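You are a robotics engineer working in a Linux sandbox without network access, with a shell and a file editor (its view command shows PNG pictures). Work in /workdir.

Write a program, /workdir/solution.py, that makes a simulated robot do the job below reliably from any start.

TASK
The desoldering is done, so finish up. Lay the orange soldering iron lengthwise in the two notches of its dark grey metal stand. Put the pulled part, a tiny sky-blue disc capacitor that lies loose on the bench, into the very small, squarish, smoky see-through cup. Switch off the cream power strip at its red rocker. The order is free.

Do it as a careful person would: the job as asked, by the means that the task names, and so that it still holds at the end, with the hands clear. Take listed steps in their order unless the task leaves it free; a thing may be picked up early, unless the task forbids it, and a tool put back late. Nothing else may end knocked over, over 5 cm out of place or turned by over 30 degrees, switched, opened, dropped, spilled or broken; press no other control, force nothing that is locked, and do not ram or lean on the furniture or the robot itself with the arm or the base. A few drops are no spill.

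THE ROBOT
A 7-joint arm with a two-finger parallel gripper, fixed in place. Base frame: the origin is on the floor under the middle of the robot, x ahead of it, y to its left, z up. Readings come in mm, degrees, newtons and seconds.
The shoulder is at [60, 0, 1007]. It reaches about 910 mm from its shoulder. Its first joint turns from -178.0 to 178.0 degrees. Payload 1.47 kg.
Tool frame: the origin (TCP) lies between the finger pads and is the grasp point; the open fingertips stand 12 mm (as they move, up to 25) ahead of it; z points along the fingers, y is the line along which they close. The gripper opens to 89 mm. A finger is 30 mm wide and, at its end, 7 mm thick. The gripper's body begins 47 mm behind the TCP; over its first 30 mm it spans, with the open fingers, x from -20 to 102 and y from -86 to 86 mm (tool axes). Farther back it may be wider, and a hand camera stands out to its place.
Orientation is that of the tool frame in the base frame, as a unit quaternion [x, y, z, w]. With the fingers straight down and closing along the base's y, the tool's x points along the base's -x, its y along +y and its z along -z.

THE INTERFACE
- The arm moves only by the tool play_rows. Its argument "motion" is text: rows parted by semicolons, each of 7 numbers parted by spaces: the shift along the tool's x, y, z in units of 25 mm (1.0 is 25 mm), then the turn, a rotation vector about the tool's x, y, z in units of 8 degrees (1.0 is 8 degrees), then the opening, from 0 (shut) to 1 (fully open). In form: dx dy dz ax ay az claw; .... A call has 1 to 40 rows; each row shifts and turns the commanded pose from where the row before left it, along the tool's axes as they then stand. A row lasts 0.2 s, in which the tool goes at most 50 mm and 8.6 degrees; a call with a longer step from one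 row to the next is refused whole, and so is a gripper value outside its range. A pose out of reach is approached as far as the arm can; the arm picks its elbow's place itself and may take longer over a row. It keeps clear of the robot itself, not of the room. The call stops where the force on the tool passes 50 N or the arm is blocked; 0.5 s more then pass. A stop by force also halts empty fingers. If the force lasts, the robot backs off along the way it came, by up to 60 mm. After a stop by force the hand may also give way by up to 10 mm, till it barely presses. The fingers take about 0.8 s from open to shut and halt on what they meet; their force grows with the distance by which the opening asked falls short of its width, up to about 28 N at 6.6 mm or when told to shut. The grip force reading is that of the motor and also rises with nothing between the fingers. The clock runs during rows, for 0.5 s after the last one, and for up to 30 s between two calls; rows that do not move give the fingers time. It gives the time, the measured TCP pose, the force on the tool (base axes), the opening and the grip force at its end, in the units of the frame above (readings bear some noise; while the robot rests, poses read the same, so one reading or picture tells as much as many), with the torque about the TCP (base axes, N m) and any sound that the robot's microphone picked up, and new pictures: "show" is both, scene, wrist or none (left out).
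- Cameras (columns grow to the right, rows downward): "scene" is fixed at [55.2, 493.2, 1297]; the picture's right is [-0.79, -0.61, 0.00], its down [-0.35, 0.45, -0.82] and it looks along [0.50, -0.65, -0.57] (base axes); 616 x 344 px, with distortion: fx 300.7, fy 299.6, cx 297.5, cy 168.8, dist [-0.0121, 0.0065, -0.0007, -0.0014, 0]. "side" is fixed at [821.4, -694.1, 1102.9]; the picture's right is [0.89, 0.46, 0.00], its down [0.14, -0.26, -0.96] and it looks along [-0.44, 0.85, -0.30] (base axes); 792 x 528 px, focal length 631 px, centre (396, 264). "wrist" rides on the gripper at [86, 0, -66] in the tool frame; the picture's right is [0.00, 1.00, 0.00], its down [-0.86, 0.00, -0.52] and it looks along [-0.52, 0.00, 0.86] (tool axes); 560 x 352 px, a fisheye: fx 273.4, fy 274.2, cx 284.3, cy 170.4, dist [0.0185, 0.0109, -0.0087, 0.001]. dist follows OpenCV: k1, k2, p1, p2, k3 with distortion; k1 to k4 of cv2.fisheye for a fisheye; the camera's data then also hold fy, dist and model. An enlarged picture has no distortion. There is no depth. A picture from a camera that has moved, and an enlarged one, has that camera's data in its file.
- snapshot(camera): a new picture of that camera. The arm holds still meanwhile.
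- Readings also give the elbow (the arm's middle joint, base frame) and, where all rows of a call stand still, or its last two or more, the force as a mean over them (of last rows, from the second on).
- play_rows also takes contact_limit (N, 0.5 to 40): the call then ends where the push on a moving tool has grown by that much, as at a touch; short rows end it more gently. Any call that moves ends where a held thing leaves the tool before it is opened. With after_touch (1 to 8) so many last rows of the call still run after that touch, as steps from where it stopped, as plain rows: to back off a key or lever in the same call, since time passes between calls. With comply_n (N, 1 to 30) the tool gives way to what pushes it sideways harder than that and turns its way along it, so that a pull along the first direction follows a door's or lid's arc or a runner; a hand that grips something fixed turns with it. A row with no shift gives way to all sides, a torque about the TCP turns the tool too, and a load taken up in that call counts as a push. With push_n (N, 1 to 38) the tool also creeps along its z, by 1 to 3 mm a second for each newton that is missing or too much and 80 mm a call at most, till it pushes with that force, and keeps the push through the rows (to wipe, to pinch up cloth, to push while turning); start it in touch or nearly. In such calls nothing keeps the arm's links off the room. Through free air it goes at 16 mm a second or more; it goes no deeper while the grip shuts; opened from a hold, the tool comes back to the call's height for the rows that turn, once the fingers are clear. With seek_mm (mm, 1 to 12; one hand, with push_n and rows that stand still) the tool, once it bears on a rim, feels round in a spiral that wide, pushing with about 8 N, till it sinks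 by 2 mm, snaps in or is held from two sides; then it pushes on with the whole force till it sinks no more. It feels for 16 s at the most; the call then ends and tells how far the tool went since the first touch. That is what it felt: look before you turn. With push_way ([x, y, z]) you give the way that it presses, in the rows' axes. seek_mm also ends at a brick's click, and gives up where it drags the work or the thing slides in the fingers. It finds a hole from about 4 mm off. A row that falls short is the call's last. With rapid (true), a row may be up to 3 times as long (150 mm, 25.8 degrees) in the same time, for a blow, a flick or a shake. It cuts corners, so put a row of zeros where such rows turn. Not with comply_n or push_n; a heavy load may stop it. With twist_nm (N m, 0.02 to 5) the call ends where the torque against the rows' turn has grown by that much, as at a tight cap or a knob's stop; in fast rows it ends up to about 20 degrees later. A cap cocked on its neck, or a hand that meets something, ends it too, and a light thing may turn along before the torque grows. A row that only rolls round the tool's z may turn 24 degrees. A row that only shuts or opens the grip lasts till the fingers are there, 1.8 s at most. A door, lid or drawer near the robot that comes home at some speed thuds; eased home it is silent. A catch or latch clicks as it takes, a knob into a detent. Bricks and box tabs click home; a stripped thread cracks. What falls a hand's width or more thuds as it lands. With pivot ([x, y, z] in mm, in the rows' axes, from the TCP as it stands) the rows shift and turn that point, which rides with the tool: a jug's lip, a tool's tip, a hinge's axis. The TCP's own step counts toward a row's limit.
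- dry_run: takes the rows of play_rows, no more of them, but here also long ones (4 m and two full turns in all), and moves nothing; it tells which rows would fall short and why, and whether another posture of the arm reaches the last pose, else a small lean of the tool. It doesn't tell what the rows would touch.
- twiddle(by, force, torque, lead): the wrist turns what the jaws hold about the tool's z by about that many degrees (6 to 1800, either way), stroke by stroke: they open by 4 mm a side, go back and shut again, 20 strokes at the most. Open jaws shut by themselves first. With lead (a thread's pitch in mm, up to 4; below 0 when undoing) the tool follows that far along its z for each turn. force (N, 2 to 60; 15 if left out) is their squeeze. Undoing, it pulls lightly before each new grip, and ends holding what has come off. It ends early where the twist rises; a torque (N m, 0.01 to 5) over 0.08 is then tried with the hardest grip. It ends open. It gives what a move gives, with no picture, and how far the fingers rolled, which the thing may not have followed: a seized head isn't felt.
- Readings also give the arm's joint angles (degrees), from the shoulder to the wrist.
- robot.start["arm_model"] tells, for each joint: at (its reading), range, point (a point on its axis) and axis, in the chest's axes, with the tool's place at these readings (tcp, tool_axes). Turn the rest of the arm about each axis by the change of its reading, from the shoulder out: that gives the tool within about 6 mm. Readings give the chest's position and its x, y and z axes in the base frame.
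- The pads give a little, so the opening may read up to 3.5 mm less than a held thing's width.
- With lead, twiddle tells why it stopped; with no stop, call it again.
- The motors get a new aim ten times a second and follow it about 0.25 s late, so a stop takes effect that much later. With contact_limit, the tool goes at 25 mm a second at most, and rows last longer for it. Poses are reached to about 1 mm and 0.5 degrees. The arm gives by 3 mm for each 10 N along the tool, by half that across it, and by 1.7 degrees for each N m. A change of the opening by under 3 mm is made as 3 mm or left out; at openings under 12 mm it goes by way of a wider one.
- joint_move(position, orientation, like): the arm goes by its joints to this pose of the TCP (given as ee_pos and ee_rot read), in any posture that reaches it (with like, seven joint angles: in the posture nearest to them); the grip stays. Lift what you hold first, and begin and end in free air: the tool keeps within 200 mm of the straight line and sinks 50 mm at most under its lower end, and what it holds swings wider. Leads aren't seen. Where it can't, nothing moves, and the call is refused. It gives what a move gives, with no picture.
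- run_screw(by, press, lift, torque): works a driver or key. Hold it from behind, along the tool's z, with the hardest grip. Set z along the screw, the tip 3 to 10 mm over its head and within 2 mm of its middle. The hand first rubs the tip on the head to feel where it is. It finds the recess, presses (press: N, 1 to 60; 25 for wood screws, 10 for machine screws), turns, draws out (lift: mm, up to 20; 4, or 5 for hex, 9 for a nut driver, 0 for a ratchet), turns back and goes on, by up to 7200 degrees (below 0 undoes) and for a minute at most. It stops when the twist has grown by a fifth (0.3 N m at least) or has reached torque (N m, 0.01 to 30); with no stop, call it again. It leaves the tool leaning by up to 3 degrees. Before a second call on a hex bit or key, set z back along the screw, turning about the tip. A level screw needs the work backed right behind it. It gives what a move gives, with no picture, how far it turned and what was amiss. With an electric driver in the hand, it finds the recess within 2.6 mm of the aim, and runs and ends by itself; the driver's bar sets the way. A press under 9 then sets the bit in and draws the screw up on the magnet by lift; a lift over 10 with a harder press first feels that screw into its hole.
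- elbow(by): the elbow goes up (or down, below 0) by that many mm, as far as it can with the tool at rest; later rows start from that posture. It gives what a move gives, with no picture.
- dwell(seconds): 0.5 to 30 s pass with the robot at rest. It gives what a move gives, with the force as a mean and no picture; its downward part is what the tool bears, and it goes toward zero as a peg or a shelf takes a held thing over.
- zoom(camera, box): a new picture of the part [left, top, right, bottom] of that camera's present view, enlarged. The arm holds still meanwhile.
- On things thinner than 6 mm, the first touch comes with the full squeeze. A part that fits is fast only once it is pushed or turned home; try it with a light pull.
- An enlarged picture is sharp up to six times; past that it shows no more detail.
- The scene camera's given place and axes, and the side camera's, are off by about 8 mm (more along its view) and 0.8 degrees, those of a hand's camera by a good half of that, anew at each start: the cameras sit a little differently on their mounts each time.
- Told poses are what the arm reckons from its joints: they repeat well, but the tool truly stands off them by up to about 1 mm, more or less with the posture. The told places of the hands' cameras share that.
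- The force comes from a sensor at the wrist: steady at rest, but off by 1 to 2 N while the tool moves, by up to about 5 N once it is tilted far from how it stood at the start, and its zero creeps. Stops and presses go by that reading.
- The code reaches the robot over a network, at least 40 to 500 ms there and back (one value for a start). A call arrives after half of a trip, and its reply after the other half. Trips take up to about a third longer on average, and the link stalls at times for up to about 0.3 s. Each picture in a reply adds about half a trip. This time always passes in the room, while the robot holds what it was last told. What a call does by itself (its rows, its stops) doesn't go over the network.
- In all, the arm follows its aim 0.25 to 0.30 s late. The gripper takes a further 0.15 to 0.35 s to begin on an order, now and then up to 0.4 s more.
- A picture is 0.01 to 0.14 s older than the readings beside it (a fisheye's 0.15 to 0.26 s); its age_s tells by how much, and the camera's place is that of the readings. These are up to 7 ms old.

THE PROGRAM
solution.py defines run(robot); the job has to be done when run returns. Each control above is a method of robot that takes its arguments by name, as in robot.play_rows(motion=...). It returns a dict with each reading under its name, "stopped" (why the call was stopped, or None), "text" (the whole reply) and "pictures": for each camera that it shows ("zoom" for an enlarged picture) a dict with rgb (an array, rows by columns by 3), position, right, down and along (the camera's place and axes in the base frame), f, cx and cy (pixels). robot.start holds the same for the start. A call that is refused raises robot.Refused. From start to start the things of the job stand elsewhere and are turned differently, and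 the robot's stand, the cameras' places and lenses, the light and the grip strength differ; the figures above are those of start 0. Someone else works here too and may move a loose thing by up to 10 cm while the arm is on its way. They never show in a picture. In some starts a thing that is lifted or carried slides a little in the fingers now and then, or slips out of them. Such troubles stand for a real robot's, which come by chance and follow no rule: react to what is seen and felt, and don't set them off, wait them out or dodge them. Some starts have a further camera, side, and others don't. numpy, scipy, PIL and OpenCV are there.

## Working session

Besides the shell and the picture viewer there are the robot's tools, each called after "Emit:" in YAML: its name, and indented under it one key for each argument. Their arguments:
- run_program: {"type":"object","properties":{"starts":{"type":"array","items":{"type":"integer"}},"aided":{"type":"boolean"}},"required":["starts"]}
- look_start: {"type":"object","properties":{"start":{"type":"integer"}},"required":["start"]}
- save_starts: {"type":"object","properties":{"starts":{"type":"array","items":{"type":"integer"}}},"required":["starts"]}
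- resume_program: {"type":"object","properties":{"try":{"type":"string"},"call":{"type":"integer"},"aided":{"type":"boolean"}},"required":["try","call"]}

Start 0 reads:
time_s: 0.0
ee_pos: [251.5, -260.3, 1056.5]
ee_rot: [0.0, 1.0, 0.0, -0.001]
force: [0.0, 0.0, 0.0]
torque: [0.0, 0.0, 0.0]
grip_width: 88.8
grasp_force: 0.1
joint angles: [-53.3, -30.5, -0.2, 130.4, -0.2, 80.1, 126.6]
elbow: [-2.0, 83.1, 1286.0]
chest position: [0.1, -0.1, 1007.1]
chest axes: [[1.0, 0.0, 0.0], [0.0, 1.0, 0.0], [0.0, 0.0, 1.0]]
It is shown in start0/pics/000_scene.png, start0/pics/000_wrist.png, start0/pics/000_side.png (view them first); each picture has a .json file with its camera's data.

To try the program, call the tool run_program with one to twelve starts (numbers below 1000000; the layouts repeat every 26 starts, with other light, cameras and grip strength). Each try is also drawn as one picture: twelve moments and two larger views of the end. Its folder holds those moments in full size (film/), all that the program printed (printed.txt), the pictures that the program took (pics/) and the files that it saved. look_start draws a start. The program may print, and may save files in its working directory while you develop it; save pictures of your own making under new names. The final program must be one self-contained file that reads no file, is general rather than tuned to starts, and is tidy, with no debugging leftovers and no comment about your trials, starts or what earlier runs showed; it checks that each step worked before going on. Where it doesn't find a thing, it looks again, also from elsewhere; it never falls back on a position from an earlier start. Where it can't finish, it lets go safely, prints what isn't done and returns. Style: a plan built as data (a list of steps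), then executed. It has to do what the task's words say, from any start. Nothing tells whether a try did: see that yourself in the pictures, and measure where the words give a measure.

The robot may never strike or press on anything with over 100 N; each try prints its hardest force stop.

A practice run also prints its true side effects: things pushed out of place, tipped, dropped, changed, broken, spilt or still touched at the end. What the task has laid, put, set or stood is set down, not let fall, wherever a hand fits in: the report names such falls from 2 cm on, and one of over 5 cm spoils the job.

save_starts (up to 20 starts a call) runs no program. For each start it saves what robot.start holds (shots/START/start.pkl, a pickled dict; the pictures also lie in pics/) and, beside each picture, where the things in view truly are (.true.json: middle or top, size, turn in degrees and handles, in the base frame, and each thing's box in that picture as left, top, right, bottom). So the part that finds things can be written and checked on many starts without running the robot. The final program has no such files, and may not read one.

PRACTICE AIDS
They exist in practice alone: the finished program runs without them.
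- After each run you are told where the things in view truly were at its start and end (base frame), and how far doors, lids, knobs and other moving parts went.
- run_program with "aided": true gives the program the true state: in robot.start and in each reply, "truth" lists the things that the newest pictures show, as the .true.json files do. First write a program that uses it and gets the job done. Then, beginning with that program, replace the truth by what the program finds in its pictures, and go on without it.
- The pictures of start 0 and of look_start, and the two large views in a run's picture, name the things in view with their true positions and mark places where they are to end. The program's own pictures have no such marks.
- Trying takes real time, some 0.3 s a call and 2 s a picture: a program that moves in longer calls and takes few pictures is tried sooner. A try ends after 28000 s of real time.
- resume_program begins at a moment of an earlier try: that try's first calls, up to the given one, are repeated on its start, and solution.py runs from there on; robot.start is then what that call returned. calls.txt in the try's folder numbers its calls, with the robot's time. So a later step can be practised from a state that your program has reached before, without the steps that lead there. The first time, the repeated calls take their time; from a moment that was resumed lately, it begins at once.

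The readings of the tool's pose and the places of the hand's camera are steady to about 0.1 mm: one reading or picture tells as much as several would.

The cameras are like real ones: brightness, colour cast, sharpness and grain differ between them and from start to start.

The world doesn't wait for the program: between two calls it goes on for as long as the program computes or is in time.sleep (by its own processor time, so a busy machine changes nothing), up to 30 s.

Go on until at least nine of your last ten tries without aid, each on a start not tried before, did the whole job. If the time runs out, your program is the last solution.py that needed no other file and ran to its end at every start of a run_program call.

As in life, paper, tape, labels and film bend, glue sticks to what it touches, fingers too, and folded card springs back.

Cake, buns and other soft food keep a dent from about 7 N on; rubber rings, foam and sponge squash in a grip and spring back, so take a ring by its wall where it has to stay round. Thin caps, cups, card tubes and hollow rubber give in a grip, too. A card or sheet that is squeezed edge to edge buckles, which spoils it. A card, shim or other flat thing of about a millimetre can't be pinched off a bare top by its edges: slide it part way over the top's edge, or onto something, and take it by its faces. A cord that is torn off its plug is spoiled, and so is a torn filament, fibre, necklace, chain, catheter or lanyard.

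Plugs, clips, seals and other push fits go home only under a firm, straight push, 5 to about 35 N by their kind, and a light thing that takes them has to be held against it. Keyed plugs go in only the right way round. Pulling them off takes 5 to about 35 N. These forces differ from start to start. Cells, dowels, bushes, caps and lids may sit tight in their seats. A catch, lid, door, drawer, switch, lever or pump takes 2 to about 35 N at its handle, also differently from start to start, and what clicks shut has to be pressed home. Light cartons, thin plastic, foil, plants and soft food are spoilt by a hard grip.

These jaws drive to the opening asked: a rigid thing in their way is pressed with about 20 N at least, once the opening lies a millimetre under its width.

```bash
cd /workdir; ls -laR . | head -60; nproc; free -g; python3 -c "import cv2, scipy, numpy; print(cv2.__version__, scipy.__version__, numpy.__version__)"; pip list 2>/dev/null
```

```text
.:
total 16
drwxr-xr-x  4 agent agent 4096 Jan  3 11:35 .
drwxr-xr-x 22 root  root  4096 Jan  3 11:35 ..
drwxr-xr-x  2 agent agent 4096 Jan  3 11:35 pics
drwxr-xr-x  3 agent agent 4096 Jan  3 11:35 start0

./pics:
total 8
drwxr-xr-x 2 agent agent 4096 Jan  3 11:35 .
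drwxr-xr-x 4 agent agent 4096 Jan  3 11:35 ..

./start0:
total 12
drwxr-xr-x 3 agent agent 4096 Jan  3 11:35 .
drwxr-xr-x 4 agent agent 4096 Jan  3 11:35 ..
drwxr-xr-x 2 agent agent 4096 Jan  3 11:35 pics

./start0/pics:
total 1268
drwxr-xr-x 2 agent agent   4096 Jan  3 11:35 .
drwxr-xr-x 3 agent agent   4096 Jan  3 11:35 ..
-rw-r--r-- 1 agent agent    276 Jan  1  1970 000_scene.json
-rw-r--r-- 1 agent agent 347789 Jan  1  1970 000_scene.png
-rw-r--r-- 1 agent agent    194 Jan  1  1970 000_side.json
-rw-r--r-- 1 agent agent 660603 Jan  1  1970 000_side.png
-rw-r--r-- 1 agent agent    268 Jan  1  1970 000_wrist.json
-rw-r--r-- 1 agent agent 263935 Jan  1  1970 000_wrist.png
2
               total        used        free      shared  buff/cache   available
Mem:               3           0           3           0           0           3
Swap:              0           0           0
4.12.0 1.16.1 2.3.5
```

View /workdir/start0/pics/000_scene.png

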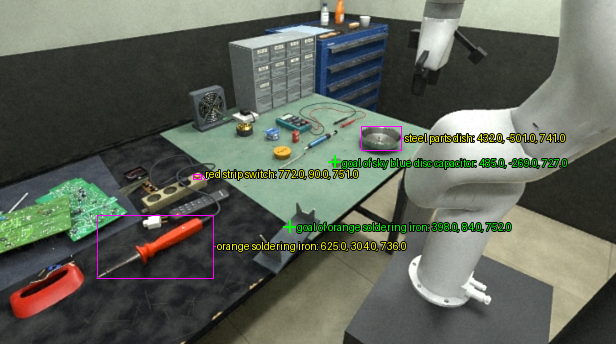

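View /workdir/start0/pics/000_wrist.png

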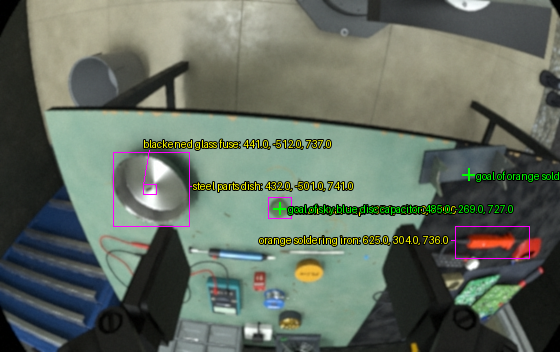

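View /workdir/start0/pics/000_side.png

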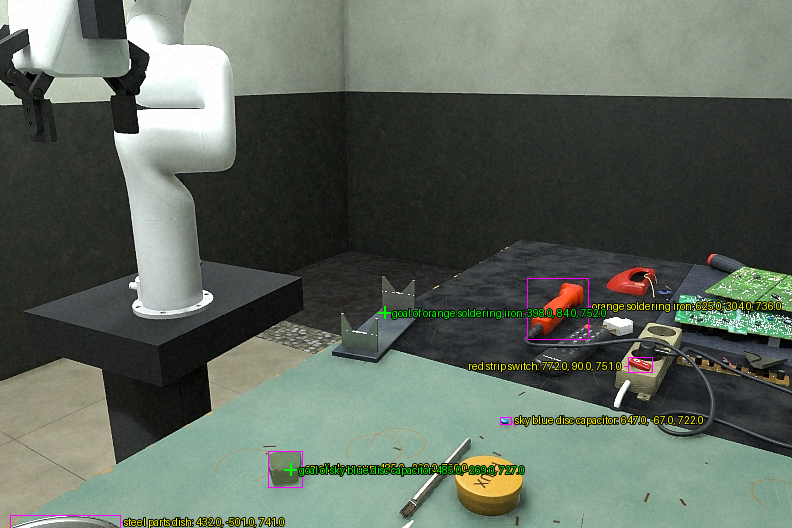

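Emit:
save_starts:
  starts: [0,1,2,3,4,5,6,7,8,9,10,11,12,13,14,15,16,17,18,19]

```text
shots/0: start.pkl, pics/000_scene.true.json, pics/000_wrist.true.json, pics/000_side.true.json
shots/1: start.pkl, pics/000_scene.true.json, pics/000_wrist.true.json, pics/000_side.true.json
shots/2: start.pkl, pics/000_scene.true.json, pics/000_wrist.true.json, pics/000_side.true.json
shots/3: start.pkl, pics/000_scene.true.json, pics/000_wrist.true.json, pics/000_side.true.json
shots/4: start.pkl, pics/000_scene.true.json, pics/000_wrist.true.json, pics/000_side.true.json
shots/5: start.pkl, pics/000_scene.true.json, pics/000_wrist.true.json, pics/000_side.true.json
shots/6: start.pkl, pics/000_scene.true.json, pics/000_wrist.true.json, pics/000_side.true.json
shots/7: start.pkl, pics/000_scene.true.json, pics/000_wrist.true.json, pics/000_side.true.json
shots/8: start.pkl, pics/000_scene.true.json, pics/000_wrist.true.json, pics/000_side.true.json
shots/9: start.pkl, pics/000_scene.true.json, pics/000_wrist.true.json, pics/000_side.true.json
shots/10: start.pkl, pics/000_scene.true.json, pics/000_wrist.true.json, pics/000_side.true.json
shots/11: start.pkl, pics/000_scene.true.json, pics/000_wrist.true.json, pics/000_side.true.json
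shots/12: start.pkl, pics/000_scene.true.json, pics/000_wrist.true.json, pics/000_side.true.json
shots/13: start.pkl, pics/000_scene.true.json, pics/000_wrist.true.json, pics/000_side.true.json
shots/14: start.pkl, pics/000_scene.true.json, pics/000_wrist.true.json, pics/000_side.true.json
shots/15: start.pkl, pics/000_scene.true.json, pics/000_wrist.true.json, pics/000_side.true.json
shots/16: start.pkl, pics/000_scene.true.json, pics/000_wrist.true.json, pics/000_side.true.json
shots/17: start.pkl, pics/000_scene.true.json, pics/000_wrist.true.json, pics/000_side.true.json
shots/18: start.pkl, pics/000_scene.true.json, pics/000_wrist.true.json, pics/000_side.true.json
shots/19: start.pkl, pics/000_scene.true.json, pics/000_wrist.true.json, pics/000_side.true.json
```

```bash
cd /workdir; cat start0/pics/*.json; ls -R shots | head -40
```

```text
{"position": [55.2, 493.2, 1297.0], "right": [-0.7912, -0.6115, 0.0], "down": [-0.3481, 0.4505, -0.8221], "along": [0.5027, -0.6505, -0.5693], "f": 300.7, "cx": 297.5, "cy": 168.8, "fy": 299.6, "dist": [-0.0121, 0.0065, -0.0007, -0.0014, 0], "model": "radial", "age_s": 0.092}{"position": [821.4, -694.1, 1102.9], "right": [0.8879, 0.46, 0.0], "down": [0.1361, -0.2627, -0.9552], "along": [-0.4394, 0.8482, -0.2959], "f": 630.9, "cx": 396.0, "cy": 264.0, "age_s": 0.121}{"position": [165.0, -260.4, 1121.5], "right": [-0.0007, 1.0, 0.0012], "down": [0.856, -0.0001, 0.5171], "along": [0.5171, 0.0013, -0.856], "f": 273.4, "cx": 284.3, "cy": 170.4, "fy": 274.2, "dist": [0.0185, 0.0109, -0.0087, 0.001], "model": "fisheye", "age_s": 0.209}shots:
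0
1
10
11
12
13
14
15
16
17
18
19
2
3
4
5
6
7
8
9

shots/0:
pics
start.pkl

shots/0/pics:
000_scene.json
000_scene.png
000_scene.true.json
000_side.json
000_side.png
000_side.true.json
000_wrist.json
000_wrist.png
000_wrist.true.json

shots/1:
pics
start.pkl
```

Emit:
save_starts:
  starts: [20,21,22,23,24,25,26,27,28,29,30,31,32,33,34,35,36,37,38,39]

```text
shots/20: start.pkl, pics/000_scene.true.json, pics/000_wrist.true.json, pics/000_side.true.json
shots/21: start.pkl, pics/000_scene.true.json, pics/000_wrist.true.json, pics/000_side.true.json
shots/22: start.pkl, pics/000_scene.true.json, pics/000_wrist.true.json, pics/000_side.true.json
shots/23: start.pkl, pics/000_scene.true.json, pics/000_wrist.true.json, pics/000_side.true.json
shots/24: start.pkl, pics/000_scene.true.json, pics/000_wrist.true.json, pics/000_side.true.json
shots/25: start.pkl, pics/000_scene.true.json, pics/000_wrist.true.json, pics/000_side.true.json
shots/26: start.pkl, pics/000_scene.true.json, pics/000_wrist.true.json, pics/000_side.true.json
shots/27: start.pkl, pics/000_scene.true.json, pics/000_wrist.true.json, pics/000_side.true.json
shots/28: start.pkl, pics/000_scene.true.json, pics/000_wrist.true.json, pics/000_side.true.json
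shots/29: start.pkl, pics/000_scene.true.json, pics/000_wrist.true.json, pics/000_side.true.json
shots/30: start.pkl, pics/000_scene.true.json, pics/000_wrist.true.json, pics/000_side.true.json
shots/31: start.pkl, pics/000_scene.true.json, pics/000_wrist.true.json, pics/000_side.true.json
shots/32: start.pkl, pics/000_scene.true.json, pics/000_wrist.true.json, pics/000_side.true.json
shots/33: start.pkl, pics/000_scene.true.json, pics/000_wrist.true.json, pics/000_side.true.json
shots/34: start.pkl, pics/000_scene.true.json, pics/000_wrist.true.json, pics/000_side.true.json
shots/35: start.pkl, pics/000_scene.true.json, pics/000_wrist.true.json, pics/000_side.true.json
shots/36: start.pkl, pics/000_scene.true.json, pics/000_wrist.true.json, pics/000_side.true.json
shots/37: start.pkl, pics/000_scene.true.json, pics/000_wrist.true.json, pics/000_side.true.json
shots/38: start.pkl, pics/000_scene.true.json, pics/000_wrist.true.json, pics/000_side.true.json
shots/39: start.pkl, pics/000_scene.true.json, pics/000_wrist.true.json, pics/000_side.true.json
```

```bash
cd /workdir; cat shots/0/pics/*.true.json; echo; python3 -c "
import pickle
s=pickle.load(open('shots/0/start.pkl','rb'))
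for k,v in s.items():
    if k=='pictures':
        for c,p in v.items(): print(c,{a:(b if a!='rgb' else b.shape) for a,b in p.items()})
    else: print(k,v)
"
```

```text
{"time_s": 0.0, "things": [{"name": "orange soldering iron", "centre": [625.0, 304.0, 736.0], "size": [287.0, 39.0, 37.0], "yaw": -96.0, "tilt": 3, "foot_top_z": [712.0, 761.0], "box": [97, 215, 213, 278]}, {"name": "iron rest", "top": [398.0, 84.0, 752.0], "size": [52.0, 300.0], "yaw": 6.0}, {"name": "sky blue disc capacitor", "centre": [647.0, -67.0, 722.0], "size": [16.0, 9.0, 4.0], "yaw": -96.0, "tilt": 0, "foot_top_z": [720.0, 724.0]}, {"name": "small clear cup", "centre": [485.0, -269.0, 730.0], "size": [32.0, 32.0, 20.0], "yaw": -52.0, "tilt": 0, "foot_top_z": [720.0, 740.0]}, {"name": "red strip switch", "centre": [772.0, 90.0, 751.0], "handles": [[773.0, 90.0, 755.0]], "moves": "turns", "axis": [0.1, 0.99, 0.0], "pivot": [772.0, 90.0, 749.0], "now": 12.0, "shut_open": [-12.0, 12.0], "box": [193, 174, 201, 179]}, {"name": "steel parts dish", "centre": [432.0, -501.0, 741.0], "size": [150.0, 146.0, 42.0], "yaw": -96.0, "tilt": 0, "foot_top_z": [720.0, 762.0], "box": [361, 126, 401, 150]}, {"name": "blackened glass fuse", "centre": [441.0, -512.0, 737.0], "size": [32.0, 6.0, 7.0], "yaw": -66.0, "tilt": 0, "foot_top_z": [734.0, 741.0]}]}{"time_s": 0.0, "things": [{"name": "orange soldering iron", "centre": [625.0, 304.0, 736.0], "size": [287.0, 39.0, 37.0], "yaw": -96.0, "tilt": 3, "foot_top_z": [712.0, 761.0], "box": [527, 278, 588, 339]}, {"name": "iron rest", "top": [398.0, 84.0, 752.0], "size": [52.0, 300.0], "yaw": 6.0}, {"name": "sky blue disc capacitor", "centre": [647.0, -67.0, 722.0], "size": [16.0, 9.0, 4.0], "yaw": -96.0, "tilt": 0, "foot_top_z": [720.0, 724.0], "box": [500, 417, 511,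 424]}, {"name": "small clear cup", "centre": [485.0, -269.0, 730.0], "size": [32.0, 32.0, 20.0], "yaw": -52.0, "tilt": 0, "foot_top_z": [720.0, 740.0], "box": [268, 451, 302, 487]}, {"name": "red strip switch", "centre": [772.0, 90.0, 751.0], "handles": [[773.0, 90.0, 755.0]], "moves": "turns", "axis": [0.1, 0.99, 0.0], "pivot": [772.0, 90.0, 749.0], "now": 12.0, "shut_open": [-12.0, 12.0], "box": [628, 357, 652, 372]}, {"name": "steel parts dish", "centre": [432.0, -501.0, 741.0], "size": [150.0, 146.0, 42.0], "yaw": -96.0, "tilt": 0, "foot_top_z": [720.0, 762.0], "box": [10, 515, 120, 528]}, {"name": "blackened glass fuse", "centre": [441.0, -512.0, 737.0], "size": [32.0, 6.0, 7.0], "yaw": -66.0, "tilt": 0, "foot_top_z": [734.0, 741.0]}]}{"time_s": 0.0, "things": [{"name": "orange soldering iron", "centre": [625.0, 304.0, 736.0], "size": [287.0, 39.0, 37.0], "yaw": -96.0, "tilt": 3, "foot_top_z": [712.0, 761.0], "box": [455, 226, 529, 258]}, {"name": "iron rest", "top": [398.0, 84.0, 752.0], "size": [52.0, 300.0], "yaw": 6.0}, {"name": "sky blue disc capacitor", "centre": [647.0, -67.0, 722.0], "size": [16.0, 9.0, 4.0], "yaw": -96.0, "tilt": 0, "foot_top_z": [720.0, 724.0]}, {"name": "small clear cup", "centre": [485.0, -269.0, 730.0], "size": [32.0, 32.0, 20.0], "yaw": -52.0, "tilt": 0, "foot_top_z": [720.0, 740.0], "box": [268, 197, 291, 218]}, {"name": "red strip switch", "centre": [772.0, 90.0, 751.0], "handles": [[773.0, 90.0, 755.0]], "moves": "turns", "axis": [0.1, 0.99, 0.0], "pivot": [772.0, 90.0, 749.0], "now": 12.0, "shut_open": [-12.0, 12.0]}, {"name": "steel parts dish", "centre": [432.0, -501.0, 741.0], "size": [150.0, 146.0, 42.0], "yaw": -96.0, "tilt": 0, "foot_top_z": [720.0, 762.0], "box": [113, 152, 189, 226]}, {"name": "blackened glass fuse", "centre":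 [441.0, -512.0, 737.0], "size": [32.0, 6.0, 7.0], "yaw": -66.0, "tilt": 0, "foot_top_z": [734.0, 741.0], "box": [143, 184, 156, 194]}]}
stopped None
text time_s: 0.0
ee_pos: [251.5, -260.3, 1056.5]
ee_rot: [0.0, 1.0, 0.0, -0.001]
force: [0.0, 0.0, 0.0]
torque: [0.0, 0.0, 0.0]
grip_width: 88.8
grasp_force: 0.1
joint angles: [-53.3, -30.5, -0.2, 130.4, -0.2, 80.1, 126.6]
elbow: [-2.0, 83.1, 1286.0]
chest position: [0.1, -0.1, 1007.1]
chest axes: [[1.0, 0.0, 0.0], [0.0, 1.0, 0.0], [0.0, 0.0, 1.0]]
time_s 0.0
ee_pos [251.5, -260.3, 1056.5]
ee_rot [0.0, 1.0, 0.0, -0.001]
force [0.0, 0.0, 0.0]
torque [0.0, 0.0, 0.0]
grip_width 88.8
grasp_force 0.1
joint angles [-53.3, -30.5, -0.2, 130.4, -0.2, 80.1, 126.6]
elbow [-2.0, 83.1, 1286.0]
chest position [0.1, -0.1, 1007.1]
chest axes [[1.0, 0.0, 0.0], [0.0, 1.0, 0.0], [0.0, 0.0, 1.0]]
scene {'position': array([  55.2,  493.2, 1297. ]), 'right': array([-0.7912, -0.6115,  0.    ]), 'down': array([-0.3481,  0.4505, -0.8221]), 'along': array([ 0.5027, -0.6505, -0.5693]), 'f': 300.7, 'cx': 297.5, 'cy': 168.8, 'fy': 299.6, 'dist': array([-0.0121,  0.0065, -0.0007, -0.0014,  0.    ]), 'model': 'radial', 'age_s': 0.092, 'rgb': (344, 616, 3)}
wrist {'position': array([ 165. , -260.4, 1121.5]), 'right': array([-7.0e-04,  1.0e+00,  1.2e-03]), 'down': array([ 8.560e-01, -1.000e-04,  5.171e-01]), 'along': array([ 0.5171,  0.0013, -0.856 ]), 'f': 273.4, 'cx': 284.3, 'cy': 170.4, 'fy': 274.2, 'dist': array([ 0.0185,  0.0109, -0.0087,  0.001 ]), 'model': 'fisheye', 'age_s': 0.209, 'rgb': (352, 560, 3)}
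side {'position': array([ 821.4, -694.1, 1102.9]), 'right': array([0.8879, 0.46  , 0.    ]), 'down': array([ 0.1361, -0.2627, -0.9552]), 'along': array([-0.4394,  0.8482, -0.2959]), 'f': 630.9, 'cx': 396.0, 'cy': 264.0, 'age_s': 0.121, 'rgb': (528, 792, 3)}
arm_model {'at': [-53.29, -30.47, -0.25, 130.42, -0.18, 80.12, 126.56], 'range': [[-175.0, 175.0], [-116.0, 118.0], [-175.0, 175.0], [-3.0, 181.0], [-175.0, 175.0], [-95.0, 178.0], [-175.0, 175.0]], 'point': [[60.0, 0.0, 0.0], [60.0, 0.0, 0.0], [-28.8, 119.1, 252.5], [-1.9, 82.7, 279.2], [206.6, -199.3, 296.3], [206.6, -199.3, 296.3], [251.7, -260.3, 199.2]], 'axis': [[0.0, 0.0, 1.0], [0.8017, 0.5977, 0.0], [-0.3031, 0.4066, 0.8619], [0.8039, 0.5948, 0.0022], [0.5861, -0.7916, -0.1727], [0.8036, 0.5952, -0.0009], [-0.0014, 0.0004, -1.0]], 'slides': [False, False, False, False, False, False, False], 'tcp': [251.5, -260.2, 49.4], 'tool_axes': [[-1.0, 0.0006, 0.0014], [0.0006, 1.0, 0.0004], [-0.0014, 0.0004, -1.0]]}
```

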